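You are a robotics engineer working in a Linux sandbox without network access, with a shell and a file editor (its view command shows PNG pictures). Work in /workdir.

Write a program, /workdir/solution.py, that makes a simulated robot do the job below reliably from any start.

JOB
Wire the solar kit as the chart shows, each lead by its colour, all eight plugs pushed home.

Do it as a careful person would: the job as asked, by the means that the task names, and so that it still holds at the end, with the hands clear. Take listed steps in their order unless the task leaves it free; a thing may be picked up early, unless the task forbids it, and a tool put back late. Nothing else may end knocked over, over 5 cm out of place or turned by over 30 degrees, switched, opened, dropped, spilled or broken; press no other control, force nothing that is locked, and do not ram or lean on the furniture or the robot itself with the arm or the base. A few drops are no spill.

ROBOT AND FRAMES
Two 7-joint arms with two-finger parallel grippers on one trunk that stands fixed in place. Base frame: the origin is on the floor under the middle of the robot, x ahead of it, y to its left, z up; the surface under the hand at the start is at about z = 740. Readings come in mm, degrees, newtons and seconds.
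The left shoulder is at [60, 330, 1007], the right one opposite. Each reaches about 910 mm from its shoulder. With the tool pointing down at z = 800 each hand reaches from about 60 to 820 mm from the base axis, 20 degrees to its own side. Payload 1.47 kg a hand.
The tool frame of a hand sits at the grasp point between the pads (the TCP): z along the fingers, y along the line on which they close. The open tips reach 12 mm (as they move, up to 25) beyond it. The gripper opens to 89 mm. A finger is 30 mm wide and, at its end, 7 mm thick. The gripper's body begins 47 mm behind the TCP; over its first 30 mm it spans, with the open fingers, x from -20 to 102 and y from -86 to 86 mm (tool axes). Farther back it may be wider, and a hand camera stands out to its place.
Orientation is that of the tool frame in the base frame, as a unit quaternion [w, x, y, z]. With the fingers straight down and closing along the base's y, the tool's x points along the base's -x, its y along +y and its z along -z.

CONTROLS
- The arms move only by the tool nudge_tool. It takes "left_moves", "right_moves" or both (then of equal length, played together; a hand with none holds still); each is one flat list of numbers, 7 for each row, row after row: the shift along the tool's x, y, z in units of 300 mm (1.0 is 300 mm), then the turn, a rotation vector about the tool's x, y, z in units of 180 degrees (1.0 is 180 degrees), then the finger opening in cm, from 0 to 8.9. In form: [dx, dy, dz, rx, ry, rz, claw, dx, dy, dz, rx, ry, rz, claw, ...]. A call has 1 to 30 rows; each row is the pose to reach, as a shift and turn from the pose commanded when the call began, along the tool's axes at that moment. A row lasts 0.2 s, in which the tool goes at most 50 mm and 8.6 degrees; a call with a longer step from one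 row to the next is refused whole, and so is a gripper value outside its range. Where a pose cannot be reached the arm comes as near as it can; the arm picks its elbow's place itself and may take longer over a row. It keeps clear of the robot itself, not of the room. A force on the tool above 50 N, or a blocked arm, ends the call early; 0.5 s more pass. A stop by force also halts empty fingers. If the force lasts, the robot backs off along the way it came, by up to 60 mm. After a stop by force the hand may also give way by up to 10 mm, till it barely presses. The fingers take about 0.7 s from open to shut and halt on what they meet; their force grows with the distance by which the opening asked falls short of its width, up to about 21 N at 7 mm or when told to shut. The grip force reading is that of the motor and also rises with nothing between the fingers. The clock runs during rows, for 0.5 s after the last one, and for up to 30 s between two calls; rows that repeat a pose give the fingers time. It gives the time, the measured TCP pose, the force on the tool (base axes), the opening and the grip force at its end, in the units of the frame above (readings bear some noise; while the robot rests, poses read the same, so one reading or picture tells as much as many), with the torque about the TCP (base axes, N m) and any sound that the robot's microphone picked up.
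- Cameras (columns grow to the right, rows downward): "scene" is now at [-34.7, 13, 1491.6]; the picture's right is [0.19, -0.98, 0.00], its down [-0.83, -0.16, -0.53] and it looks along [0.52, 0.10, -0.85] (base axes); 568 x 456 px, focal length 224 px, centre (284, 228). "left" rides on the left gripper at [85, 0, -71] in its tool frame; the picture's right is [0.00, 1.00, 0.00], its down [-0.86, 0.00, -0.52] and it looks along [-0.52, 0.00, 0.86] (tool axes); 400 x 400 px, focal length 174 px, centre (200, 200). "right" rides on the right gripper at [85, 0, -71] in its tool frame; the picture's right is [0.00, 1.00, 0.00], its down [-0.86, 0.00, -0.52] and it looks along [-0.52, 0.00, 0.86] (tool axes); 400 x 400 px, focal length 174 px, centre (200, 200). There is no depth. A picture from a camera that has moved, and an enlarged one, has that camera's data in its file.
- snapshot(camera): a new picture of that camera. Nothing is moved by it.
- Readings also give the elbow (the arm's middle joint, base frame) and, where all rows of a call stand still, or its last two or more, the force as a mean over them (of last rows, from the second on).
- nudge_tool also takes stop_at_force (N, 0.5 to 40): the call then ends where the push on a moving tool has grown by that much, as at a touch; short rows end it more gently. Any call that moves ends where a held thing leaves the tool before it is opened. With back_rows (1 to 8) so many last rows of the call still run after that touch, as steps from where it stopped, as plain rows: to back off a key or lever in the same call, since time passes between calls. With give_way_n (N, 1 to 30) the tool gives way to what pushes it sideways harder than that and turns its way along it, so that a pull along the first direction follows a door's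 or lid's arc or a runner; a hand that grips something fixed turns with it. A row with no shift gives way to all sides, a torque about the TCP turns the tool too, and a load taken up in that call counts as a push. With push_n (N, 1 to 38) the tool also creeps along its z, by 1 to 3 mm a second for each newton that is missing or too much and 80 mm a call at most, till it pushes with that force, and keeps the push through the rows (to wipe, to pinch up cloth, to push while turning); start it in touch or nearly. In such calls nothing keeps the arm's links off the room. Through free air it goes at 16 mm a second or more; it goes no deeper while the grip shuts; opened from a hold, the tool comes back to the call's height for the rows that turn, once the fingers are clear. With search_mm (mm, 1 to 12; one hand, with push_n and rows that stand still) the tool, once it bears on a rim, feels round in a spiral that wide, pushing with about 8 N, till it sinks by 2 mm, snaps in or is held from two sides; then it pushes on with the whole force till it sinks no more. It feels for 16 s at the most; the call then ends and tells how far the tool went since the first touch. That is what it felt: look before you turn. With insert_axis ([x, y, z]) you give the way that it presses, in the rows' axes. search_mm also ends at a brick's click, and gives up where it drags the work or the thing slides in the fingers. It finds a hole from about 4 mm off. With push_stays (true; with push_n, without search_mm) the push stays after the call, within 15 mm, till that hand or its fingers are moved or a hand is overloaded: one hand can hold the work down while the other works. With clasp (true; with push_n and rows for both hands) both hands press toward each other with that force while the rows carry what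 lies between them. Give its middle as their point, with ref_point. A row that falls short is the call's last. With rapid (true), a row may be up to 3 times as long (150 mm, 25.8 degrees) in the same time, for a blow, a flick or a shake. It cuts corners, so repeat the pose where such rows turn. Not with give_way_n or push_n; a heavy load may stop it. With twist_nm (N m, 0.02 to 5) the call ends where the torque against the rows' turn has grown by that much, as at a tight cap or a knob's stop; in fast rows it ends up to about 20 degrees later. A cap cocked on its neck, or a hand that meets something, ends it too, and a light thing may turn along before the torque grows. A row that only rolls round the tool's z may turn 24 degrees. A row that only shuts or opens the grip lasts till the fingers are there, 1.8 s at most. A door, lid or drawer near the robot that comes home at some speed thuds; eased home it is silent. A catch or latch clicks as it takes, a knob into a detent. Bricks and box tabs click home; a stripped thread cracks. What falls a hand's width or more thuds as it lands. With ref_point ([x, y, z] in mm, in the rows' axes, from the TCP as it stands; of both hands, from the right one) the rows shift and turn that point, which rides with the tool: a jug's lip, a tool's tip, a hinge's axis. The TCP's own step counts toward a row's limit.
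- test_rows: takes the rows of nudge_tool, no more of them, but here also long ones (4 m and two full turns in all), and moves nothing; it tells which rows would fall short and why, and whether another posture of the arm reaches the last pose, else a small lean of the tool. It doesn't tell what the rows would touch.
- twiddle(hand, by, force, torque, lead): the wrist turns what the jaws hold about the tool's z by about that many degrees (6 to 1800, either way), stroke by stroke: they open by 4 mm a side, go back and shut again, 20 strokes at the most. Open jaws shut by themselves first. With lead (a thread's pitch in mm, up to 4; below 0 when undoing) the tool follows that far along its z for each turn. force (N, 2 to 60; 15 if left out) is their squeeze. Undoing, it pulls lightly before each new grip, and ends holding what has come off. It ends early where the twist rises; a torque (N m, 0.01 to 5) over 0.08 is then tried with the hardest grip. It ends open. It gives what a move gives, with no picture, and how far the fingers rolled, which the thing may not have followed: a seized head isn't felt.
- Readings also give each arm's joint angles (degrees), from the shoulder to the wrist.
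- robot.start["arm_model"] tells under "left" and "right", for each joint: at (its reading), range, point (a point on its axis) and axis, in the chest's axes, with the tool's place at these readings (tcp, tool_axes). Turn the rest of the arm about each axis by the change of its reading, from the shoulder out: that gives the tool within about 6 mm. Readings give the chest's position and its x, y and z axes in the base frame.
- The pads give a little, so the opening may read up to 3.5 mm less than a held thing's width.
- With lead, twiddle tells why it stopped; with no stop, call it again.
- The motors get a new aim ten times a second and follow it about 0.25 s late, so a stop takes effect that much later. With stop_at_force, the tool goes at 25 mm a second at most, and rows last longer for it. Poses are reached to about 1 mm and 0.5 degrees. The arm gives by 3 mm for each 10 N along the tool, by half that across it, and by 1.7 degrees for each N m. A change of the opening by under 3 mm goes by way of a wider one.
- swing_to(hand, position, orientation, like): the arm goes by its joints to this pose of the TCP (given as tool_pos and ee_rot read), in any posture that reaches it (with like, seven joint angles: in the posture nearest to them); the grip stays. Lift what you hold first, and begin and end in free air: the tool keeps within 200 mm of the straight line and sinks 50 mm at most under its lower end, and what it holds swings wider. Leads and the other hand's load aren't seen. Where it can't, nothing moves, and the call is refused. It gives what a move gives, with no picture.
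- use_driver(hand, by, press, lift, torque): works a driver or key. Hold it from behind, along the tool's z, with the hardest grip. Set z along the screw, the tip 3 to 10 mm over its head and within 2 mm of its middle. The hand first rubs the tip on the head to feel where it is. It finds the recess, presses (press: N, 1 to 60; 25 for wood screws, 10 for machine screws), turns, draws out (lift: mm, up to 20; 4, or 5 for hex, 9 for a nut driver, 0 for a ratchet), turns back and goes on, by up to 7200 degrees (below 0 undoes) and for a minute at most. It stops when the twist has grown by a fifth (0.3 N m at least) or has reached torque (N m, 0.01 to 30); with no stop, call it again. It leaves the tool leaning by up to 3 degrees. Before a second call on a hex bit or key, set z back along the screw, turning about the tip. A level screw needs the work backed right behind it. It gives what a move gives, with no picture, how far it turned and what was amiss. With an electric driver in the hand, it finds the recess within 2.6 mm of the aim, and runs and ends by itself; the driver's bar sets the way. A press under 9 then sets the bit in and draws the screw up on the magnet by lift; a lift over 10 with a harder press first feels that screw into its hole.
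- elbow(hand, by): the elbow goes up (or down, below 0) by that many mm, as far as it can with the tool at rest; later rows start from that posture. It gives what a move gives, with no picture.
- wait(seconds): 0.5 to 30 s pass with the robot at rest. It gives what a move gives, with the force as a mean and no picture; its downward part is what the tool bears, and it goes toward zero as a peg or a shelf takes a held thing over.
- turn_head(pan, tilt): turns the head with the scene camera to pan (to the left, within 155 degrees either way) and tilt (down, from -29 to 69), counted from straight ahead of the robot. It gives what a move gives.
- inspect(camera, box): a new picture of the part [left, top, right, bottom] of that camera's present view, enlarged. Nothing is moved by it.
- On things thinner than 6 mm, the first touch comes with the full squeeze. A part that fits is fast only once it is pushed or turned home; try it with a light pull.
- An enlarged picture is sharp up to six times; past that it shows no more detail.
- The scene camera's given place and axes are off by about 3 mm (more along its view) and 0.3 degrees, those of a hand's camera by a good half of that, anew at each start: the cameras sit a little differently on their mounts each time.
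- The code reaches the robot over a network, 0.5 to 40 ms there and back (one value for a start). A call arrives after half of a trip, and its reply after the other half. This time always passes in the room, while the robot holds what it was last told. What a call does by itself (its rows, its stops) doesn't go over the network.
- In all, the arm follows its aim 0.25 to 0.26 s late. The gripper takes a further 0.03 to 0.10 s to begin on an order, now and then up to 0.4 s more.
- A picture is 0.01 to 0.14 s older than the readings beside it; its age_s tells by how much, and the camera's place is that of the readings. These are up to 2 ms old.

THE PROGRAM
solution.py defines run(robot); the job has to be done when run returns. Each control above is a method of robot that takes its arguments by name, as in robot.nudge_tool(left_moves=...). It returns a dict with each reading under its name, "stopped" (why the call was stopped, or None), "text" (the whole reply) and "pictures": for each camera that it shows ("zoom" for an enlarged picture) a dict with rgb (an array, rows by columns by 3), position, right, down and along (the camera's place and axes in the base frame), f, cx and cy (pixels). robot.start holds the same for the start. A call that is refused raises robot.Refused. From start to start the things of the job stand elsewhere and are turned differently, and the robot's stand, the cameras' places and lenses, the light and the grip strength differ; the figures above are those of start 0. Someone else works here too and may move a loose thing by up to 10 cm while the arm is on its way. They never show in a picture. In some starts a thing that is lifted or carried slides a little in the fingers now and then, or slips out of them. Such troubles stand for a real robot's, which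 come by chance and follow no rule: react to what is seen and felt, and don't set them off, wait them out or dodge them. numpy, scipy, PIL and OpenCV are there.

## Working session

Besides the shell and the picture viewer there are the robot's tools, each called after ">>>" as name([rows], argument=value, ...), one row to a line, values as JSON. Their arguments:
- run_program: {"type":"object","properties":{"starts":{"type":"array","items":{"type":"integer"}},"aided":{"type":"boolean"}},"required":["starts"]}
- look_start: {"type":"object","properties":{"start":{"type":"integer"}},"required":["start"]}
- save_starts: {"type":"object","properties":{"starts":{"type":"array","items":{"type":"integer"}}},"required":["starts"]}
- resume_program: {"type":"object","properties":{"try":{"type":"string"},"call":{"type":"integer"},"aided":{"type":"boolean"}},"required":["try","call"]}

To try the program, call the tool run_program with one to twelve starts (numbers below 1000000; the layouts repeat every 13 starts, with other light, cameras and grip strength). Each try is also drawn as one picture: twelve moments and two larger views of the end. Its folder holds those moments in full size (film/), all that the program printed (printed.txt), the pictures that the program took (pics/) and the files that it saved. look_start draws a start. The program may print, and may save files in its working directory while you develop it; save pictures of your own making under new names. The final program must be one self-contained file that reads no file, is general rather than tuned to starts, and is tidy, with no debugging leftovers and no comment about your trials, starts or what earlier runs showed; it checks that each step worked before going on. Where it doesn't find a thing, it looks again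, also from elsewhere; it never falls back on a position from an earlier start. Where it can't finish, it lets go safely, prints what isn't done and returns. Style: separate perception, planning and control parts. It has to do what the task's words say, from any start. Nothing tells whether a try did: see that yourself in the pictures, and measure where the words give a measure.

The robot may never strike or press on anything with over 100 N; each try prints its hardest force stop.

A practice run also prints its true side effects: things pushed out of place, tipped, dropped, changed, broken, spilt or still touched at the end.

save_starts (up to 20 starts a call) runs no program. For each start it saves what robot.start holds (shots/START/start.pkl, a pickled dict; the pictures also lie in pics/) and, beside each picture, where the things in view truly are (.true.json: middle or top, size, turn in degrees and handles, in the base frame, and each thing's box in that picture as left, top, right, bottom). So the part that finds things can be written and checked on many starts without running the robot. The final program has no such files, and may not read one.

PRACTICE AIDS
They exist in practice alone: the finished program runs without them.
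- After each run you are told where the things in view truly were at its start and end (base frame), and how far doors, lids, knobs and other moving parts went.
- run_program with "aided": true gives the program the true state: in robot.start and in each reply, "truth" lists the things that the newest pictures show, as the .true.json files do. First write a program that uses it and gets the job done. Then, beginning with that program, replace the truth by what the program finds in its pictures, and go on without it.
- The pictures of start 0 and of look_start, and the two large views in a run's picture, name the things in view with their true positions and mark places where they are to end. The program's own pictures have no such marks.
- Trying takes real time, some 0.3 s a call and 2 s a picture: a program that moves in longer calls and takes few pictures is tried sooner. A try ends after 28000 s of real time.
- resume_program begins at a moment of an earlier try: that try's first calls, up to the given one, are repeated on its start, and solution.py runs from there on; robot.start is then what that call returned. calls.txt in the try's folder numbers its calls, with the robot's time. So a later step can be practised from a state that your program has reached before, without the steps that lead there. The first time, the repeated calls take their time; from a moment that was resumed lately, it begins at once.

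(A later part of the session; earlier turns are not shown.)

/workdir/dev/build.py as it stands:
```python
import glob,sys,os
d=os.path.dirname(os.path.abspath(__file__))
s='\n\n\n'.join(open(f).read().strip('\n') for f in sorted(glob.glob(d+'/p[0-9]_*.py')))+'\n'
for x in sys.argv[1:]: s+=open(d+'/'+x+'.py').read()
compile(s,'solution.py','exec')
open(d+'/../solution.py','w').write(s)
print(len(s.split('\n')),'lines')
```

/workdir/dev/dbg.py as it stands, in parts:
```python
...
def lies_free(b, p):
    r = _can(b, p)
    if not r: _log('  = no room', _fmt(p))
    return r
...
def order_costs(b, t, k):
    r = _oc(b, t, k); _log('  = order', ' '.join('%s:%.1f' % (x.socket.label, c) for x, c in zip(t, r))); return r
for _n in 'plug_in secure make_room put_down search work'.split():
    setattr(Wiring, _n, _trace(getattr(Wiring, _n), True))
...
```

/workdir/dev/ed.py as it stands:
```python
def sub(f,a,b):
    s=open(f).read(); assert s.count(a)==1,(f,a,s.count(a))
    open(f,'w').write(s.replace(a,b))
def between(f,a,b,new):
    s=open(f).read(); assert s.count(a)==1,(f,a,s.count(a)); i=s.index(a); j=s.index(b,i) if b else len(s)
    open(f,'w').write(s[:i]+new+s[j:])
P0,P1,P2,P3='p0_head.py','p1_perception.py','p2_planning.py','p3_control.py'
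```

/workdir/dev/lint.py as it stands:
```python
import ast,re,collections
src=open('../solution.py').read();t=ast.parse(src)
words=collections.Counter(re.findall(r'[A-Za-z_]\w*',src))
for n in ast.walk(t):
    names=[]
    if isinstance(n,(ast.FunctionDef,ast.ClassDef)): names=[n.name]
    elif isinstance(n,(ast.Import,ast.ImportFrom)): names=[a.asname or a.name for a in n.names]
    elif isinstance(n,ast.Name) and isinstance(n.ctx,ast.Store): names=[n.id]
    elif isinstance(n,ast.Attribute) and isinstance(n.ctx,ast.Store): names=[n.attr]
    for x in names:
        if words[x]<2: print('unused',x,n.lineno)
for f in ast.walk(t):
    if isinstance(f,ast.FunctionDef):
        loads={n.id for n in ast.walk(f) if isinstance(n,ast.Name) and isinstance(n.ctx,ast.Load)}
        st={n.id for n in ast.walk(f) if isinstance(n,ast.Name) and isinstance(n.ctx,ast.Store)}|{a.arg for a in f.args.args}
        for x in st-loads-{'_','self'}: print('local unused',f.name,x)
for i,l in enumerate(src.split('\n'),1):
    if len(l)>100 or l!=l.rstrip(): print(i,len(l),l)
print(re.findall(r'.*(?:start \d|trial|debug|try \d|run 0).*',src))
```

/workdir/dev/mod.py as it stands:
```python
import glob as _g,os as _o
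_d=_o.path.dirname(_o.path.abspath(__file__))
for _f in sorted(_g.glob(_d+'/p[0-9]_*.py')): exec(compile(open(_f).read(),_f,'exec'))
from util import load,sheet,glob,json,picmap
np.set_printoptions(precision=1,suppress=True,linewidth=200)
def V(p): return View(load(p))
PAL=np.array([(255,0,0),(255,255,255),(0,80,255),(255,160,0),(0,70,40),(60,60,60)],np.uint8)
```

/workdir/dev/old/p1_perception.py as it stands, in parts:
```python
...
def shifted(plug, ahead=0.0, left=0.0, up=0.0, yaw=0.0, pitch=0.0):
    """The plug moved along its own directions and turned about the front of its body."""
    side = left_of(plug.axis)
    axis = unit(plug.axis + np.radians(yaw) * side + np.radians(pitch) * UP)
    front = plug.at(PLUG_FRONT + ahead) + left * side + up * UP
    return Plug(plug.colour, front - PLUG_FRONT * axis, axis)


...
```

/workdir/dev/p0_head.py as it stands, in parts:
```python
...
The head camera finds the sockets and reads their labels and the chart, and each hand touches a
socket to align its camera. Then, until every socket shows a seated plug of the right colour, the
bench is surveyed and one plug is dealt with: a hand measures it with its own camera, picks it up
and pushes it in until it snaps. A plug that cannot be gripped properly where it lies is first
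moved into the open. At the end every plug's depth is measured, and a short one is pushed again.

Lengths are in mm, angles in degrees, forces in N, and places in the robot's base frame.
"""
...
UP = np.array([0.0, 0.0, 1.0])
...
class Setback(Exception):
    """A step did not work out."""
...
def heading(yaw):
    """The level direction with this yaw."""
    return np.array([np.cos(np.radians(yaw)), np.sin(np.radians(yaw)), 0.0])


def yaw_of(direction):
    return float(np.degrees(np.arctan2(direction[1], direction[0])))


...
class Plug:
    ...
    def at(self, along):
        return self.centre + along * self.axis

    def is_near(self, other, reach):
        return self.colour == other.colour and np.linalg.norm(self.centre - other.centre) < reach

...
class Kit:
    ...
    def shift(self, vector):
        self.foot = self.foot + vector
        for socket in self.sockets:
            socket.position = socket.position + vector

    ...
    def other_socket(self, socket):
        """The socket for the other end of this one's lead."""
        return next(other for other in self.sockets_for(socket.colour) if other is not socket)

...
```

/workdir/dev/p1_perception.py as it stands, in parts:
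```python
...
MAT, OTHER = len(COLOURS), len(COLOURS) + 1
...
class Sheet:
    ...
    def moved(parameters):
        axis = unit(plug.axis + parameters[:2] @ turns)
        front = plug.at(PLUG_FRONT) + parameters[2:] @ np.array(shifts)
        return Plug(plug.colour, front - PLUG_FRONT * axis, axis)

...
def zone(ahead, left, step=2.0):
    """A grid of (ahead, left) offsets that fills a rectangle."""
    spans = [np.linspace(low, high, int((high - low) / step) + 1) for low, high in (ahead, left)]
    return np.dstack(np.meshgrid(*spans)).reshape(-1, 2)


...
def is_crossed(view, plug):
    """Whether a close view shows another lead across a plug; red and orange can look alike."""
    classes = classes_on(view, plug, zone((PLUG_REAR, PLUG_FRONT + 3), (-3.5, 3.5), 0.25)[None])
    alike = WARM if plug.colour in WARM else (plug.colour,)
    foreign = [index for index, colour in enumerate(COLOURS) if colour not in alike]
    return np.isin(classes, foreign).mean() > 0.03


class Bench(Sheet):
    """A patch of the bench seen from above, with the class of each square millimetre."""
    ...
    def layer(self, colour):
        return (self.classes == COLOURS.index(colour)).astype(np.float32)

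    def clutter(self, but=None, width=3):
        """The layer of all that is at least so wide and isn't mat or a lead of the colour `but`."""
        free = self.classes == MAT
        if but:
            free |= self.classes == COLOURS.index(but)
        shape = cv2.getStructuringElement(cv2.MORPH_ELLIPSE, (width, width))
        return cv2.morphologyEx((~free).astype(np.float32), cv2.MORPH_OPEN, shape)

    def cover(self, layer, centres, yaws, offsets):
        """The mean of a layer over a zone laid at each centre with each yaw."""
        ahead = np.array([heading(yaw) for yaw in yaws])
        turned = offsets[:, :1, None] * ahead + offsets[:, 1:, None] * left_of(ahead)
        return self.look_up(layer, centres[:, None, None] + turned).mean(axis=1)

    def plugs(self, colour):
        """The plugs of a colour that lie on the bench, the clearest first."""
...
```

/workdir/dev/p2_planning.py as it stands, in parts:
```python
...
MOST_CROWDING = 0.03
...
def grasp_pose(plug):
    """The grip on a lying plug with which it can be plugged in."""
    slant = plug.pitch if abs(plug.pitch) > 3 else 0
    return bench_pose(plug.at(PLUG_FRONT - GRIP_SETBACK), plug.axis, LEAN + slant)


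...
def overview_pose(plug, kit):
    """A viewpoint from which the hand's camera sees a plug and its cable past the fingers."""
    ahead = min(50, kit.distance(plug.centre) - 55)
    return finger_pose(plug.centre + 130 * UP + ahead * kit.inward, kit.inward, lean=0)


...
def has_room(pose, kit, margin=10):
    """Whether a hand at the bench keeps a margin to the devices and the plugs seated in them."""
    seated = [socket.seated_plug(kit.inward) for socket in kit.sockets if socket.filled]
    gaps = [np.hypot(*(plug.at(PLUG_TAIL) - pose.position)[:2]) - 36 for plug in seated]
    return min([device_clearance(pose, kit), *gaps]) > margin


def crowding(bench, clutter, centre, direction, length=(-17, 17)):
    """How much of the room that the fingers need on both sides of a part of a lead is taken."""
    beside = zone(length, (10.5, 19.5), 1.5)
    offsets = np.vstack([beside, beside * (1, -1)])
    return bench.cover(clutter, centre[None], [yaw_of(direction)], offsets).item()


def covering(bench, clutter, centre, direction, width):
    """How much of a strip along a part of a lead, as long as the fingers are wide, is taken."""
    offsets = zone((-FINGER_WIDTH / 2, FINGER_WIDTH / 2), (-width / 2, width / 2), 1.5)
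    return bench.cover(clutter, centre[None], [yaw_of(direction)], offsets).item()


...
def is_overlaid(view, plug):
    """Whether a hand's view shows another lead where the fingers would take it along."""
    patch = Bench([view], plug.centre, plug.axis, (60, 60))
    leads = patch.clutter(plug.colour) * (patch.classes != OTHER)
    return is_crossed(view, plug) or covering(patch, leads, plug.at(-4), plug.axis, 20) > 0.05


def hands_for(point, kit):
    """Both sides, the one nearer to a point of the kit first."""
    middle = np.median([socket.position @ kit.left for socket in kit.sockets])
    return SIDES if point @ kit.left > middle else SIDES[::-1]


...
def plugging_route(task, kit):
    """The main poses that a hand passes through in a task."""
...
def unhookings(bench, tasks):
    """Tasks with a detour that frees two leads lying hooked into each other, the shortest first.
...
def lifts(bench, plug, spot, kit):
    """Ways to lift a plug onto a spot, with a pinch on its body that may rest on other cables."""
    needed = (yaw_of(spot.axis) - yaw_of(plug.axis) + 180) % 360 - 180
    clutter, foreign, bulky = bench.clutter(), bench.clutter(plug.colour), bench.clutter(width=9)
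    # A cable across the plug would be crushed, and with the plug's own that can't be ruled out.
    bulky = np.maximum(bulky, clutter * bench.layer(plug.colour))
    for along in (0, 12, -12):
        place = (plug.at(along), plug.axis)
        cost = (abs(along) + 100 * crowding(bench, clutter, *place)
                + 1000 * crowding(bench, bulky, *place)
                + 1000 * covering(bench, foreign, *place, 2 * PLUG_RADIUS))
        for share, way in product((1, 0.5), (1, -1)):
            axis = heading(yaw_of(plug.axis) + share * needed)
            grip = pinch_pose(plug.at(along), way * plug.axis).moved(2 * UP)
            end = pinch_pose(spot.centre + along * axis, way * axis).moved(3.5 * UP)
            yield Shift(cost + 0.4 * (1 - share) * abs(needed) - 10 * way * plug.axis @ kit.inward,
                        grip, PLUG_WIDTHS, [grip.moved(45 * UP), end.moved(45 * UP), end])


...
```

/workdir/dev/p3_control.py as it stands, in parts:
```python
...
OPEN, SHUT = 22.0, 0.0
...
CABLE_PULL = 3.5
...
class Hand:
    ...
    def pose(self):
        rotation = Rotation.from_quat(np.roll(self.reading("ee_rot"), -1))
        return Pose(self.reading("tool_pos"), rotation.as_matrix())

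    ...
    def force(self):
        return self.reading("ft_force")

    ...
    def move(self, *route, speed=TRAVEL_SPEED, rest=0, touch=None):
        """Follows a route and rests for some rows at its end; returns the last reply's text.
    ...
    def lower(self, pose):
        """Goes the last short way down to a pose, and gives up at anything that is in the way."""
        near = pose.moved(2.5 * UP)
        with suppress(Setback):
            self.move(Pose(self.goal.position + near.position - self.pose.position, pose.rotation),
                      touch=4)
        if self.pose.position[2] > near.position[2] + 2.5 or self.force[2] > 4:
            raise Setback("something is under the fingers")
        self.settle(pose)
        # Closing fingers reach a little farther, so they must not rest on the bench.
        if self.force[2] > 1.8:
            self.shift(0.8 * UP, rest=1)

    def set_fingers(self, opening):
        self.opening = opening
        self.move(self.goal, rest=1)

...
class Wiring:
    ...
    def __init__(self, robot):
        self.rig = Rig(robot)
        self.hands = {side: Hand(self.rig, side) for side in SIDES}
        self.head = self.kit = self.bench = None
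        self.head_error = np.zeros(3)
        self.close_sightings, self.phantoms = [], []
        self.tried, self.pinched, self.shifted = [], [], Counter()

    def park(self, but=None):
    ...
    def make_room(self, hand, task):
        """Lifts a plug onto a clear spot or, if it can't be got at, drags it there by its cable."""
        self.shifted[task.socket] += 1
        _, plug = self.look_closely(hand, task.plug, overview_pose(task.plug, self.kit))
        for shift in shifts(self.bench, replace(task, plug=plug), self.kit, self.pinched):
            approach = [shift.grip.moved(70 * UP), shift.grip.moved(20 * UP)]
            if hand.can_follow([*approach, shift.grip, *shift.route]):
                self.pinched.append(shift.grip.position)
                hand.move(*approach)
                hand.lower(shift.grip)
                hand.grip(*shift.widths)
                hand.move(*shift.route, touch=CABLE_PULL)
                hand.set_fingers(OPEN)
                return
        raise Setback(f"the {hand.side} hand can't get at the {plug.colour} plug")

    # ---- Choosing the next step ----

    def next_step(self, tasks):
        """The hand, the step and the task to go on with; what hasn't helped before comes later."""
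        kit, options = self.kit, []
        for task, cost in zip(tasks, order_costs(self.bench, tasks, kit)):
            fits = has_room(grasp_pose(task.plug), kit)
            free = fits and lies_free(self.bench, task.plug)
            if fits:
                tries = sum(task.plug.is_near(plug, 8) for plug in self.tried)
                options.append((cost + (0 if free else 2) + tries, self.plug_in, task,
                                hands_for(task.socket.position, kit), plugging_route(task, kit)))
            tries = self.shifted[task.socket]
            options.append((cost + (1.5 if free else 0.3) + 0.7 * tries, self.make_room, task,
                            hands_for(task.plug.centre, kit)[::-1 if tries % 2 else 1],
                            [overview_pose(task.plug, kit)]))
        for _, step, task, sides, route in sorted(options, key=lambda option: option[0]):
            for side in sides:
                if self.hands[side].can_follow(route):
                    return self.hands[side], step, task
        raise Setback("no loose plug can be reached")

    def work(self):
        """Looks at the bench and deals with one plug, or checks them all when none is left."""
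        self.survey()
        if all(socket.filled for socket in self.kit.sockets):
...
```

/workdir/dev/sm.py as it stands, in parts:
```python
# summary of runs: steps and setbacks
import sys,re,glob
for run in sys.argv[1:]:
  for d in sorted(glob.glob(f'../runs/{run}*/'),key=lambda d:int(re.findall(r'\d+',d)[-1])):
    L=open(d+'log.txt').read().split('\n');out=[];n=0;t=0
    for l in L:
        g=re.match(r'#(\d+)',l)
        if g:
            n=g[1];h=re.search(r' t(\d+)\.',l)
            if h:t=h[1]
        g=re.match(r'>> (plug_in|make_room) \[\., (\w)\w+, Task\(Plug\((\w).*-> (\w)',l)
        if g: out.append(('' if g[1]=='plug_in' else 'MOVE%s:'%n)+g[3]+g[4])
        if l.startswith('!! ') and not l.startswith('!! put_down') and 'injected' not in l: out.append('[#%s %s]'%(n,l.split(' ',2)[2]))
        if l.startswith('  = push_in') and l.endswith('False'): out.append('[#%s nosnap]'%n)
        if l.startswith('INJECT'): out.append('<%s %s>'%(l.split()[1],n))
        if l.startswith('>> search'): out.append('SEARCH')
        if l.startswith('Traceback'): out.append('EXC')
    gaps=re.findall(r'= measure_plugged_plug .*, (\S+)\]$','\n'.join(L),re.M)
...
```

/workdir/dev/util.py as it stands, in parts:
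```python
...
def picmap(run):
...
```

View /workdir/v.png

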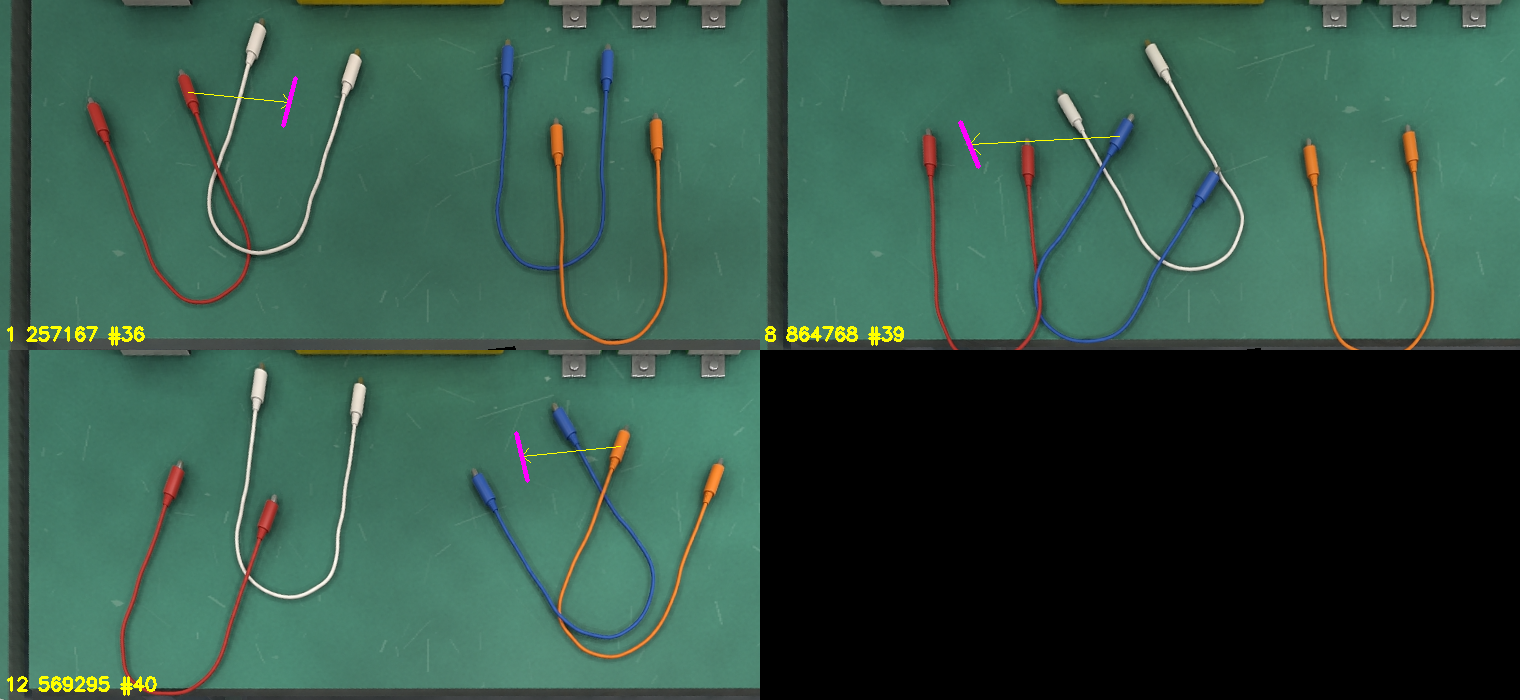

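```bash
cd /workdir/dev; cat > e8.py <<'EOF'
from ed import *
sub(P2,'''    # A cable across the plug would be crushed, and with the plug's own that can't be ruled out.
    bulky = np.maximum(bulky, clutter * bench.layer(plug.colour))
''','''    # The fingers would crush a cable that lies across the plug, as its own always may.
    own = clutter * bench.layer(plug.colour)
''')
sub(P2,'''                + 1000 * crowding(bench, bulky, *place)
''','''                + 1000 * crowding(bench, bulky + 3 * own, *place)
''')
sub(P3,'''        self.tried, self.pinched, self.shifted = [], [], Counter()
''','''        self.tried, self.pinched = [], []
        self.shifted, self.unhooked = Counter(), Counter()
''')
sub(P3,'''        raise Setback(f"the {hand.side} hand can't get at the {plug.colour} plug")
''','''        raise Setback(f"the {hand.side} hand can't get at the {plug.colour} plug")

    def unhook(self, hand, task):
        """Takes a plug on its detour. The lead comes free when its other plug goes in first."""
        self.unhooked[task.socket] += 1
        self.make_room(hand, task)
''')
between(P3,'        kit, options = self.kit, []\n','        for _, step, task, sides, route in sorted','''        kit, options = self.kit, []

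        def add_shift(cost, step, task):
            sides = hands_for(task.plug.centre, kit)[::-1 if self.shifted[task.socket] % 2 else 1]
            options.append((cost, step, task, sides, [overview_pose(task.plug, kit)]))

        for task in unhookings(self.bench, tasks):
            if self.unhooked[task.socket] < 2:
                add_shift(0, self.unhook, task)
        for task, cost in zip(tasks, order_costs(self.bench, tasks, kit)):
            if self.unhooked[task.socket] and not kit.other_socket(task.socket).filled:
                cost += 3
            fits = has_room(grasp_pose(task.plug), kit)
            free = fits and lies_free(self.bench, task.plug)
            if fits:
                tries = sum(task.plug.is_near(plug, 8) for plug in self.tried)
                options.append((cost + (0 if free else 2) + tries, self.plug_in, task,
                                hands_for(task.socket.position, kit), plugging_route(task, kit)))
            add_shift(cost + (1.5 if free else 0.3) + 0.7 * self.shifted[task.socket],
                      self.make_room, task)
''')
sub(P3,'''        # Closing fingers reach a little farther, so they must not rest on the bench.
        if self.force[2] > 1.8:
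            self.shift(0.8 * UP, rest=1)
''','''        # Closing fingers reach a little farther, so they must not rest on anything.
        for _ in range(3):
            if self.force[2] < 1.8:
                return
            self.shift(0.8 * UP, rest=1)
        if self.force[2] > 1.8:
            raise Setback("something is under the fingers")
''')
sub('dbg.py',"'plug_in secure make_room put_down search work'","'plug_in secure make_room put_down search work unhook'")
EOF
python e8.py; python t14.py 026_start455307 244 026_start576623 261 026_start236192 229 021_start864768 229 262 404; grep -n "MOVE" sm.py
```

```text
12:        if g: out.append(('' if g[1]=='plug_in' else 'MOVE%s:'%n)+g[3]+g[4])
```

View /workdir/v.png

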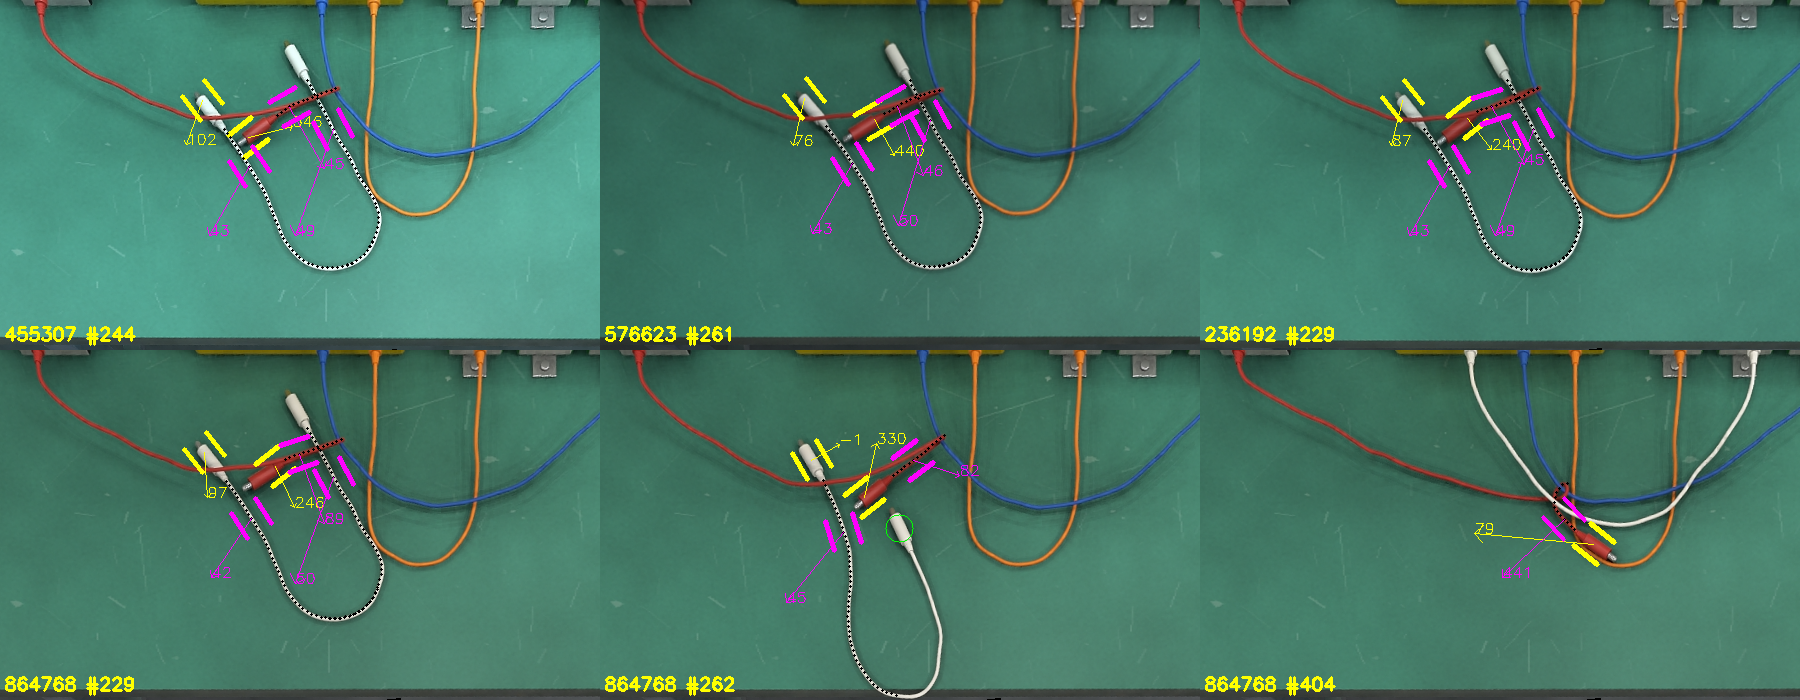

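```bash
cd /workdir/dev; cat > e9.py <<'EOF'
from ed import *
between(P2,'def crowding(bench','def covering(','''def crowding(bench, clutter, centre, direction, length=(-17, 17), combine=np.mean):
    """How much of the room that the fingers need on both sides of a part of a lead is taken."""
    beside = zone(length, (10.5, 19.5), 1.5)
    return combine([bench.cover(clutter, centre[None], [yaw_of(direction)], beside * (1, side))
                    for side in (1, -1)])


''')
between(P2,'def is_overlaid(','def hands_for(','''def is_overlaid(view, plug):
    """Whether a hand's view shows a cable where the fingers would crush it or take it along."""
    patch = Bench([view], plug.centre, plug.axis, (60, 60))
    leads = patch.clutter(plug.colour) * (patch.classes != OTHER)
    own = crowding(patch, patch.layer(plug.colour), plug.centre, plug.axis, (-25, 25), np.min)
    return (is_crossed(view, plug) or own > MOST_CROWDING
            or covering(patch, leads, plug.at(-4), plug.axis, 20) > 0.05)


''')
EOF
python e9.py; cat > t30.py <<'EOF'
from mod import *
import sys,re
vals=[]
for r in sorted(x for p in sys.argv[1:] for x in glob.glob(f'../runs/{p}*')):
    run=r.split('/')[-1]; m=picmap(run); n=None
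    for l in open(r+'/log.txt'):
        g=re.match(r'#(\d+) inspect',l)
        if g: n=int(g[1])
        g=re.match(r'  = measure_lying_plug .*\[\., \.\]\] -> Plug\((\w+) \[(.*?)\] yaw (\S+)',l)
        if g:
            p=Plug(g[1],np.array(g[2].split(),float),heading(float(g[3]))); v=V(m[n])
            patch=Bench([v],p.centre,p.axis,(60,60))
            vals.append((crowding(patch,patch.layer(p.colour),p.centre,p.axis,(-25,25),np.min),crowding(patch,patch.layer(p.colour),p.centre,p.axis,(-25,25),np.max),run,n,p.colour))
print(len(vals))
for v in sorted(vals,reverse=True)[:8]: print('%.3f %.3f'%v[:2],*v[2:])
EOF
python t30.py 021 026; python build.py dbg; python -c "import random; random.seed(10); print([13*random.randrange(10,70000)+k for k in [8]*6+[1]*3+[12]*3])"
```

```text
198
0.000 0.025 026_start569295 340 orange
0.000 0.013 026_start11097 277 red
0.000 0.008 026_start576623 463 red
0.000 0.008 026_start576623 234 red
0.000 0.000 026_start856832 348 blue
0.000 0.000 026_start856832 295 blue
0.000 0.000 026_start856832 255 white
0.000 0.000 026_start856832 215 white
1753 lines
[55648, 730933, 822388, 25410, 351307, 788341, 837266, 473006, 273144, 58759, 887327, 835210]
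```

```bash
cd /workdir/dev; python - <<'EOF'
from mod import *
for run,n,c in (('026_start455307',249,(408,123)),('026_start576623',266,(412,120)),('026_start236192',234,(412,123))):
    v=V(picmap(run)[n]); g=np.array([*c,746.])
    p=[p for p in Bench([v],g,heading(0),(130,130)).plugs('red') if np.linalg.norm(p.centre-g)<25][0]
    patch=Bench([v],p.centre,p.axis,(60,60)); print(p.centre,crowding(patch,patch.layer('red'),p.centre,p.axis,(-25,25),np.min),is_overlaid(v,p))
EOF
```

```text
[411. 122. 746.] 0.021008404 False
[413. 119. 746.] 0.004201681 False
[413. 122. 746.] 0.10084034 True
```

>>> run_program(starts=[55648,730933,822388,25410,351307,837266,473006,58759,887327])

```text
start 55648: the program ran to its end; ended at 512 s after 404 calls; force stops 0; side effects: none; picture: runs/027_start55648/film.png
truly, at the start (base frame, mm): red lead middle [261.0, 261.0, 743.0]; red plug middle [388.0, 315.0, 746.0], turned -88.0 degrees; red plug middle [378.0, 217.0, 746.0], turned -89.0 degrees; white lead middle [348.0, 70.0, 742.0]; white plug middle [430.0, 175.0, 746.0], turned -60.0 degrees; white plug middle [479.0, 87.0, 746.0], turned -60.0 degrees; blue lead middle [274.0, 145.0, 744.0]; blue plug middle [405.0, 124.0, 746.0], turned -120.0 degrees; blue plug middle [353.0, 39.0, 746.0], turned -122.0 degrees; orange lead middle [263.0, -132.0, 742.0]; orange plug middle [378.0, -66.0, 746.0], turned -82.0 degrees; orange plug middle [391.0, -165.0, 746.0], turned -82.0 degrees
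truly, at the end (base frame, mm): red lead middle [407.0, 243.0, 760.0]; red plug middle [524.0, 330.0, 782.0], turned -90.0 degrees; red plug middle [524.0, 160.0, 782.0], turned -90.0 degrees; white lead middle [420.0, -25.0, 762.0]; white plug middle [524.0, 110.0, 782.0], turned -90.0 degrees; white plug middle [523.0, -160.0, 782.0], turned -91.0 degrees; blue lead middle [425.0, -84.0, 763.0]; blue plug middle [524.0, 60.0, 782.0], turned -90.0 degrees; blue plug middle [524.0, -230.0, 782.0], turned -90.0 degrees; orange lead middle [405.0, -45.0, 757.0]; orange plug middle [524.0, 10.0, 782.0], turned -90.0 degrees; orange plug middle [524.0, -90.0, 782.0], turned -90.0 degrees; lantern cell middle [333.0, -530.0, 769.0], turned -90.0 degrees; lantern cell middle [333.0, -575.0, 769.0], turned -90.0 degrees; lamp tower middle [463.0, -540.0, 760.0], turned -90.0 degrees; lantern cell middle [333.0, -620.0, 769.0], turned -90.0 degrees
Setback: the left hand stopped: the force on the tool changed by as much as was asked.
All eight plugs are home.
clock 512.1

start 730933: the program ran to its end; ended at 503 s after 407 calls; force stops 0; side effects: none; picture: runs/027_start730933/film.png
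truly, at the start (base frame, mm): red lead middle [261.0, 261.0, 743.0]; red plug middle [388.0, 315.0, 746.0], turned -88.0 degrees; red plug middle [378.0, 217.0, 746.0], turned -89.0 degrees; white lead middle [348.0, 70.0, 742.0]; white plug middle [430.0, 175.0, 746.0], turned -60.0 degrees; white plug middle [479.0, 87.0, 746.0], turned -60.0 degrees; blue lead middle [274.0, 145.0, 744.0]; blue plug middle [405.0, 124.0, 746.0], turned -120.0 degrees; blue plug middle [353.0, 39.0, 746.0], turned -122.0 degrees; orange lead middle [263.0, -132.0, 742.0]; orange plug middle [378.0, -66.0, 746.0], turned -82.0 degrees; orange plug middle [391.0, -165.0, 746.0], turned -82.0 degrees
truly, at the end (base frame, mm): red lead middle [407.0, 243.0, 760.0]; red plug middle [524.0, 330.0, 782.0], turned -90.0 degrees; red plug middle [524.0, 160.0, 782.0], turned -90.0 degrees; white lead middle [420.0, -25.0, 762.0]; white plug middle [524.0, 110.0, 782.0], turned -89.0 degrees; white plug middle [524.0, -160.0, 782.0], turned -90.0 degrees; blue lead middle [425.0, -84.0, 763.0]; blue plug middle [524.0, 60.0, 782.0], turned -90.0 degrees; blue plug middle [524.0, -230.0, 782.0], turned -90.0 degrees; orange lead middle [405.0, -44.0, 757.0]; orange plug middle [524.0, 10.0, 782.0], turned -90.0 degrees; orange plug middle [524.0, -90.0, 782.0], turned -90.0 degrees; lantern cell middle [333.0, -530.0, 769.0], turned -90.0 degrees; lantern cell middle [333.0, -575.0, 769.0], turned -90.0 degrees; lamp tower middle [463.0, -540.0, 760.0], turned -90.0 degrees; lantern cell middle [333.0, -620.0, 769.0], turned -90.0 degrees
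Setback: the right hand stopped: the force on the tool changed by as much as was asked.
All eight plugs are home.
clock 502.9

start 822388: the program ran to its end; ended at 510 s after 415 calls; force stops 0; side effects: none; picture: runs/027_start822388/film.png
truly, at the start (base frame, mm): red lead middle [261.0, 261.0, 743.0]; red plug middle [388.0, 315.0, 746.0], turned -88.0 degrees; red plug middle [378.0, 217.0, 746.0], turned -89.0 degrees; white lead middle [348.0, 70.0, 742.0]; white plug middle [430.0, 175.0, 746.0], turned -60.0 degrees; white plug middle [479.0, 87.0, 746.0], turned -60.0 degrees; blue lead middle [274.0, 145.0, 744.0]; blue plug middle [405.0, 124.0, 746.0], turned -120.0 degrees; blue plug middle [353.0, 39.0, 746.0], turned -122.0 degrees; orange lead middle [263.0, -132.0, 742.0]; orange plug middle [378.0, -66.0, 746.0], turned -82.0 degrees; orange plug middle [391.0, -165.0, 746.0], turned -82.0 degrees
truly, at the end (base frame, mm): red lead middle [407.0, 242.0, 760.0]; red plug middle [524.0, 330.0, 782.0], turned -90.0 degrees; red plug middle [524.0, 160.0, 782.0], turned -90.0 degrees; white lead middle [420.0, -24.0, 763.0]; white plug middle [523.0, 110.0, 783.0], turned -89.0 degrees; white plug middle [524.0, -160.0, 782.0], turned -90.0 degrees; blue lead middle [424.0, -86.0, 763.0]; blue plug middle [523.0, 59.0, 783.0], turned -86.0 degrees; blue plug middle [524.0, -230.0, 782.0], turned -90.0 degrees; orange lead middle [405.0, -36.0, 757.0]; orange plug middle [524.0, 10.0, 782.0], turned -90.0 degrees; orange plug middle [524.0, -90.0, 782.0], turned -90.0 degrees; lantern cell middle [333.0, -530.0, 769.0], turned -90.0 degrees; lantern cell middle [333.0, -575.0, 769.0], turned -90.0 degrees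; lamp tower middle [463.0, -540.0, 760.0], turned -90.0 degrees; lantern cell middle [333.0, -620.0, 769.0], turned -90.0 degrees
All eight plugs are home.
clock 509.9

start 25410: the program ran to its end; ended at 504 s after 401 calls; force stops 0; side effects: none; picture: runs/027_start25410/film.png
truly, at the start (base frame, mm): red lead middle [261.0, 261.0, 743.0]; red plug middle [388.0, 315.0, 746.0], turned -88.0 degrees; red plug middle [378.0, 217.0, 746.0], turned -89.0 degrees; white lead middle [348.0, 70.0, 742.0]; white plug middle [429.0, 175.0, 746.0], turned -60.0 degrees; white plug middle [479.0, 88.0, 746.0], turned -60.0 degrees; blue lead middle [274.0, 145.0, 744.0]; blue plug middle [405.0, 124.0, 746.0], turned -120.0 degrees; blue plug middle [353.0, 39.0, 746.0], turned -122.0 degrees; orange lead middle [263.0, -132.0, 742.0]; orange plug middle [378.0, -66.0, 746.0], turned -82.0 degrees; orange plug middle [391.0, -165.0, 746.0], turned -82.0 degrees
truly, at the end (base frame, mm): red lead middle [407.0, 243.0, 760.0]; red plug middle [524.0, 330.0, 782.0], turned -90.0 degrees; red plug middle [524.0, 160.0, 782.0], turned -90.0 degrees; white lead middle [420.0, -25.0, 762.0]; white plug middle [524.0, 110.0, 782.0], turned -89.0 degrees; white plug middle [524.0, -160.0, 782.0], turned -90.0 degrees; blue lead middle [425.0, -85.0, 763.0]; blue plug middle [523.0, 60.0, 783.0], turned -89.0 degrees; blue plug middle [524.0, -230.0, 782.0], turned -90.0 degrees; orange lead middle [405.0, -45.0, 757.0]; orange plug middle [524.0, 10.0, 782.0], turned -90.0 degrees; orange plug middle [524.0, -90.0, 782.0], turned -89.0 degrees; lantern cell middle [333.0, -530.0, 769.0], turned -90.0 degrees; lantern cell middle [333.0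, -575.0, 769.0], turned -90.0 degrees; lamp tower middle [463.0, -540.0, 760.0], turned -90.0 degrees; lantern cell middle [333.0, -620.0, 769.0], turned -90.0 degrees
All eight plugs are home.
clock 504.2

start 351307: the program ran to its end; ended at 493 s after 398 calls; force stops 0; side effects: none; picture: runs/027_start351307/film.png
truly, at the start (base frame, mm): red lead middle [261.0, 261.0, 743.0]; red plug middle [388.0, 315.0, 746.0], turned -88.0 degrees; red plug middle [378.0, 217.0, 746.0], turned -89.0 degrees; white lead middle [348.0, 70.0, 742.0]; white plug middle [429.0, 175.0, 746.0], turned -60.0 degrees; white plug middle [479.0, 88.0, 746.0], turned -60.0 degrees; blue lead middle [274.0, 145.0, 744.0]; blue plug middle [405.0, 124.0, 746.0], turned -120.0 degrees; blue plug middle [353.0, 39.0, 746.0], turned -122.0 degrees; orange lead middle [263.0, -132.0, 742.0]; orange plug middle [378.0, -66.0, 746.0], turned -82.0 degrees; orange plug middle [391.0, -165.0, 746.0], turned -82.0 degrees
truly, at the end (base frame, mm): red lead middle [407.0, 243.0, 760.0]; red plug middle [524.0, 330.0, 782.0], turned -90.0 degrees; red plug middle [524.0, 160.0, 782.0], turned -90.0 degrees; white lead middle [420.0, -24.0, 761.0]; white plug middle [524.0, 110.0, 782.0], turned -90.0 degrees; white plug middle [524.0, -160.0, 782.0], turned -91.0 degrees; blue lead middle [425.0, -84.0, 762.0]; blue plug middle [524.0, 60.0, 782.0], turned -90.0 degrees; blue plug middle [524.0, -230.0, 782.0], turned -90.0 degrees; orange lead middle [405.0, -39.0, 756.0]; orange plug middle [524.0, 10.0, 782.0], turned -90.0 degrees; orange plug middle [524.0, -90.0, 782.0], turned -90.0 degrees; lantern cell middle [333.0, -530.0, 769.0], turned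 -90.0 degrees; lantern cell middle [333.0, -575.0, 769.0], turned -90.0 degrees; lamp tower middle [463.0, -540.0, 760.0], turned -90.0 degrees; lantern cell middle [333.0, -620.0, 769.0], turned -90.0 degrees
All eight plugs are home.
clock 493.1

start 837266: the program ran to its end; ended at 481 s after 396 calls; force stops 0; side effects: none; picture: runs/027_start837266/film.png
truly, at the start (base frame, mm): red lead middle [418.0, 349.0, 743.0]; red plug middle [519.0, 437.0, 746.0], turned -69.0 degrees; red plug middle [547.0, 347.0, 746.0], turned -70.0 degrees; white lead middle [466.0, 269.0, 743.0]; white plug middle [598.0, 280.0, 746.0], turned -108.0 degrees; white plug middle [568.0, 184.0, 746.0], turned -108.0 degrees; blue lead middle [452.0, -17.0, 742.0]; blue plug middle [576.0, 27.0, 746.0], turned -92.0 degrees; blue plug middle [572.0, -72.0, 746.0], turned -92.0 degrees; orange lead middle [378.0, -79.0, 743.0]; orange plug middle [498.0, -23.0, 746.0], turned -87.0 degrees; orange plug middle [503.0, -122.0, 746.0], turned -87.0 degrees
truly, at the end (base frame, mm): red lead middle [507.0, 298.0, 760.0]; red plug middle [624.0, 380.0, 782.0], turned -89.0 degrees; red plug middle [624.0, 210.0, 782.0], turned -91.0 degrees; white lead middle [520.0, 26.0, 763.0]; white plug middle [624.0, 160.0, 782.0], turned -90.0 degrees; white plug middle [624.0, -110.0, 782.0], turned -90.0 degrees; blue lead middle [526.0, -35.0, 760.0]; blue plug middle [624.0, 110.0, 782.0], turned -89.0 degrees; blue plug middle [624.0, -180.0, 782.0], turned -91.0 degrees; orange lead middle [504.0, 11.0, 757.0]; orange plug middle [623.0, 60.0, 781.0], turned -90.0 degrees; orange plug middle [624.0, -40.0, 782.0], turned -90.0 degrees; lantern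 cell middle [433.0, -480.0, 769.0], turned -90.0 degrees; lantern cell middle [433.0, -525.0, 769.0], turned -90.0 degrees; lantern cell middle [433.0, -570.0, 769.0], turned -90.0 degrees; lamp tower middle [563.0, -490.0, 760.0], turned -90.0 degrees
Setback: the left hand stopped: the force on the tool changed by as much as was asked.
Setback: the right hand stopped: out of reach.
All eight plugs are home.
clock 481.1

start 473006: the program ran to its end; ended at 563 s after 452 calls; force stops 0; side effects: none; picture: runs/027_start473006/film.png
truly, at the start (base frame, mm): red lead middle [418.0, 349.0, 743.0]; red plug middle [519.0, 438.0, 746.0], turned -69.0 degrees; red plug middle [547.0, 347.0, 746.0], turned -70.0 degrees; white lead middle [466.0, 269.0, 743.0]; white plug middle [598.0, 280.0, 746.0], turned -108.0 degrees; white plug middle [568.0, 184.0, 746.0], turned -108.0 degrees; blue lead middle [452.0, -17.0, 742.0]; blue plug middle [576.0, 28.0, 746.0], turned -92.0 degrees; blue plug middle [572.0, -72.0, 746.0], turned -92.0 degrees; orange lead middle [378.0, -79.0, 743.0]; orange plug middle [498.0, -22.0, 746.0], turned -87.0 degrees; orange plug middle [503.0, -122.0, 746.0], turned -87.0 degrees
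truly, at the end (base frame, mm): red lead middle [507.0, 299.0, 760.0]; red plug middle [624.0, 380.0, 782.0], turned -90.0 degrees; red plug middle [624.0, 210.0, 782.0], turned -90.0 degrees; white lead middle [520.0, 25.0, 762.0]; white plug middle [624.0, 160.0, 782.0], turned -90.0 degrees; white plug middle [624.0, -110.0, 782.0], turned -90.0 degrees; blue lead middle [526.0, -34.0, 759.0]; blue plug middle [624.0, 110.0, 782.0], turned -90.0 degrees; blue plug middle [624.0, -180.0, 782.0], turned -90.0 degrees; orange lead middle [504.0, 9.0, 757.0]; orange plug middle [623.0, 60.0, 781.0], turned -88.0 degrees; orange plug middle [623.0, -40.0, 783.0], turned -90.0 degrees; lantern cell middle [433.0, -480.0, 769.0], turned -90.0 degrees; lantern cell middle [433.0, -525.0, 769.0], turned -90.0 degrees; lantern cell middle [433.0, -570.0, 769.0], turned -90.0 degrees; lamp tower middle [563.0, -490.0, 760.0], turned -90.0 degrees
Setback: the left hand stopped: the force on the tool changed by as much as was asked.
Setback: the right hand stopped: out of reach.
All eight plugs are home.
clock 562.5

start 58759: the program ran to its end; ended at 476 s after 390 calls; force stops 0; side effects: none; picture: runs/027_start58759/film.png
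truly, at the start (base frame, mm): red lead middle [275.0, 306.0, 743.0]; red plug middle [407.0, 311.0, 746.0], turned -110.0 degrees; red plug middle [373.0, 217.0, 746.0], turned -110.0 degrees; white lead middle [375.0, 194.0, 742.0]; white plug middle [503.0, 226.0, 746.0], turned -98.0 degrees; white plug middle [489.0, 127.0, 746.0], turned -98.0 degrees; blue lead middle [329.0, -105.0, 743.0]; blue plug middle [400.0, 1.0, 746.0], turned -61.0 degrees; blue plug middle [466.0, -80.0, 746.0], turned -60.0 degrees; orange lead middle [311.0, -139.0, 743.0]; orange plug middle [442.0, -135.0, 746.0], turned -110.0 degrees; orange plug middle [409.0, -229.0, 746.0], turned -110.0 degrees
truly, at the end (base frame, mm): red lead middle [407.0, 249.0, 760.0]; red plug middle [524.0, 330.0, 782.0], turned -90.0 degrees; red plug middle [524.0, 160.0, 782.0], turned -90.0 degrees; white lead middle [420.0, -20.0, 762.0]; white plug middle [523.0, 110.0, 782.0], turned -89.0 degrees; white plug middle [524.0, -160.0, 782.0], turned -90.0 degrees; blue lead middle [426.0, -85.0, 760.0]; blue plug middle [523.0, 60.0, 782.0], turned -90.0 degrees; blue plug middle [524.0, -230.0, 782.0], turned -90.0 degrees; orange lead middle [405.0, -49.0, 757.0]; orange plug middle [524.0, 10.0, 782.0], turned -90.0 degrees; orange plug middle [524.0, -90.0, 782.0], turned -90.0 degrees; lantern cell middle [333.0, -530.0, 769.0], turned -90.0 degrees; lantern cell middle [333.0, -575.0, 769.0], turned -90.0 degrees; lamp tower middle [463.0, -540.0, 760.0], turned -90.0 degrees; lantern cell middle [333.0, -620.0, 769.0], turned -90.0 degrees
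Setback: the left hand stopped: the force on the tool changed by as much as was asked.
All eight plugs are home.
clock 476.1

start 887327: the program ran to its end; ended at 496 s after 406 calls; force stops 0; side effects: none; picture: runs/027_start887327/film.png
truly, at the start (base frame, mm): red lead middle [275.0, 306.0, 743.0]; red plug middle [407.0, 311.0, 746.0], turned -110.0 degrees; red plug middle [373.0, 217.0, 746.0], turned -110.0 degrees; white lead middle [375.0, 194.0, 742.0]; white plug middle [503.0, 226.0, 746.0], turned -98.0 degrees; white plug middle [489.0, 127.0, 746.0], turned -98.0 degrees; blue lead middle [329.0, -105.0, 743.0]; blue plug middle [400.0, 1.0, 746.0], turned -61.0 degrees; blue plug middle [466.0, -80.0, 746.0], turned -60.0 degrees; orange lead middle [311.0, -139.0, 743.0]; orange plug middle [442.0, -135.0, 746.0], turned -110.0 degrees; orange plug middle [409.0, -229.0, 746.0], turned -110.0 degrees
truly, at the end (base frame, mm): red lead middle [407.0, 248.0, 761.0]; red plug middle [524.0, 330.0, 782.0], turned -90.0 degrees; red plug middle [523.0, 160.0, 783.0], turned -91.0 degrees; white lead middle [420.0, -23.0, 762.0]; white plug middle [524.0, 110.0, 782.0], turned -90.0 degrees; white plug middle [524.0, -160.0, 782.0], turned -90.0 degrees; blue lead middle [426.0, -85.0, 760.0]; blue plug middle [524.0, 60.0, 782.0], turned -90.0 degrees; blue plug middle [524.0, -230.0, 782.0], turned -90.0 degrees; orange lead middle [405.0, -50.0, 758.0]; orange plug middle [524.0, 10.0, 782.0], turned -90.0 degrees; orange plug middle [524.0, -90.0, 782.0], turned -90.0 degrees; lantern cell middle [333.0, -530.0, 769.0], turned -90.0 degrees; lantern cell middle [333.0, -575.0, 769.0], turned -90.0 degrees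; lamp tower middle [463.0, -540.0, 760.0], turned -90.0 degrees; lantern cell middle [333.0, -620.0, 769.0], turned -90.0 degrees
All eight plugs are home.
clock 496.1
```

```bash
cd /workdir/dev; python sm.py 027 | sed 's/| gaps.*//; s/the force on the tool changed by as much as was asked/FORCE/g' | cut -c1-250; for r in ../runs/027_* ../runs/021_start672882 ../runs/026_start790272; do grep -h -B1 -E "changed by as much|out of reach," $r/log.txt | grep -E "^#[0-9]+ nudge" | grep -E "changed by as much|out of reach," | grep -v " n1 " | sed "s/^/${r##*start} /; s/the force on the tool changed.*//; s/  */ /g" | cut -c1-330; done
```

```text
027_start25410 t503 MOVE38:b2 o3 oA wB w1 rP rS MOVE291:bC bC b2 
027_start55648 t511 MOVE44:b2 [#53 the left hand stopped: FORCE] [#53 the left hand stopped: FORCE] o3 oA wB w1 rP rS MOVE287:bC bC b2 
027_start58759 t475 MOVE42:o3 b2 bC oA o3 rP wB w1 MOVE315:rS [#327 the left hand stopped: FORCE] rS 
027_start351307 t492 MOVE45:b2 o3 oA wB w1 rP rS MOVE288:bC bC b2 
027_start473006 t561 MOVE44:rS [#54 the left hand stopped: FORCE] [#54 the left hand stopped: FORCE] o3 oA wB [#147 the right hand stopped: out of reach] bC b2 rP wB MOVE306:w1 MOVE326:w1 w1 MOVE378:rS rS 
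027_start730933 t501 MOVE47:b2 o3 oA wB w1 rP rS MOVE293:bC [#305 the right hand stopped: FORCE] bC b2 
027_start822388 t508 MOVE40:b2 o3 oA wB w1 rP rS MOVE283:bC bC b2 [#367 nosnap] [#389 nosnap] 
027_start837266 t480 MOVE47:rS [#57 the left hand stopped: FORCE] [#57 the left hand stopped: FORCE] o3 oA wB [#145 the right hand stopped: out of reach] bC b2 rP wB w1 rS 
027_start887327 t495 MOVE41:o3 b2 bC oA o3 rP wB MOVE285:rS rS MOVE338:w1 w1 
473006 #54 nudge l t69.1 n8 [540.6 243.9 768.7] F [-0.2 0.3 0.3] w 12.0 28.1 J [ 127 -52 -111 120 -62 57 -144] stopped in row 8 (left hand): 
473006 #147 nudge r t183.8 n10 [546.4 89.3 840.7] F [ 1.2 -0.3 0.5] w 21.7 0.1 J [175 -77 -92 87 -94 90 -84] ['right hand out of reach, approached as far as the arm can: row 7 (row 7: joint 1 at its end (1 is at the shoulder); short by 44.0 mm and 2.0 degrees)']
55648 #53 nudge l t70.7 n9 [393.9 278.3 769.4] F [-0.9 0.3 3.5] w 12.1 27.5 J [ 101 -11 -97 155 -25 26 -130] stopped in row 9 (left hand): 
58759 #327 nudge l t402.4 n11 [434.6 136.1 768.6] F [-0.9 -0.2 -0.2] w 11.9 19.7 J [ -40 33 65 136 -49 41 -118] stopped in row 11 (left hand): 
730933 #305 nudge r t371.8 n8 [433.9 42.2 768.5] F [-0.3 0.9 1.1] w 12.1 27.8 J [ 77 33 -34 114 28 42 -155] stopped in row 8 (right hand): 
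837266 #57 nudge l t71.0 n7 [535. 248.4 768.3] F [-0.5 0.2 2.6] w 12.0 27.5 J [ 126 -51 -111 121 -62 56 -144] stopped in row 7 (left hand): 
837266 #145 nudge r t177.9 n10 [550.4 87.5 847.6] F [ 0.9 -0.9 0.9] w 21.8 0.0 J [175 -78 -91 86 -93 91 -85] ['right hand out of reach, approached as far as the arm can: row 6 (row 6: joint 1 at its end (1 is at the shoulder); short by 5.0 mm and 0.0 degrees)']
672882 #201 nudge r t243.3 n4 [357.5 54.8 769.3] F [0.9 0.8 0.3] w 12.0 27.6 J [ 87 27 -35 124 26 37 -146] stopped in row 4 (right hand): 
790272 #212 nudge r t256.6 n4 [388.7 30.9 798.5] F [-1. -6.5 -0.4] w 12.0 28.2 J [ 90 25 -44 123 26 41 -135] stopped in row 2 (right hand): 
```

```bash
cd /workdir/dev; cat > e10.py <<'EOF'
from ed import *
sub(P2,'''    return (is_crossed(view, plug) or own > MOST_CROWDING
            or covering(patch, leads, plug.at(-4), plug.axis, 20) > 0.05)
''','''    foreign = covering(patch, leads, plug.at(-4), plug.axis, 20)
    return is_crossed(view, plug) or own > 0 or foreign > 0.05
''')
sub(P3,'''    def set_fingers(self, opening):
''','''    def set_down(self, pose):
        """Goes straight down toward a pose's height, until what is held touches."""
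        with suppress(Setback):
            self.shift((pose.position - self.goal.position) * UP, touch=3)

    def set_fingers(self, opening):
''')
sub(P3,'''        with suppress(Setback):
            hand.move(pose.moved(2 * UP), touch=3)
''','''        hand.set_down(pose.moved(2 * UP))
''')
sub(P3,'''                hand.move(*shift.route, touch=CABLE_PULL)
                hand.set_fingers(OPEN)
''','''                try:
                    hand.move(*shift.route[:-1], touch=CABLE_PULL)
                finally:
                    hand.set_down(shift.route[-1])
                hand.set_fingers(OPEN)
''')
sub(P0,'''socket to align its camera. Then, until every socket shows a seated plug of the right colour, the
bench is surveyed and one plug is dealt with: a hand measures it with its own camera, picks it up
and pushes it in until it snaps. A plug that cannot be gripped properly where it lies is first
moved into the open. At the end every plug's depth is measured, and a short one is pushed again.
''','''socket to align its camera. Then, until every socket shows a seated plug of the right colour, the
bench is surveyed and one plug is dealt with: a hand measures it with its own camera, picks it up
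and pushes it in until it snaps. Leads that lie hooked into each other are first unhooked, and a
plug that cannot be gripped properly where it lies is moved into the open. At the end every plug's
depth is measured, and a short one is pushed again.
''')
EOF
python e10.py; python build.py; python lint.py; python build.py dbg; python -c "import random; random.seed(11); print([13*random.randrange(10,70000)+k for k in range(13)])"
```

```text
1694 lines
unused run 1677
[]
1761 lines
[770952, 793560, 770018, 865452, 323704, 314774, 872384, 810804, 317364, 160507, 761095, 517112, 241747]
```

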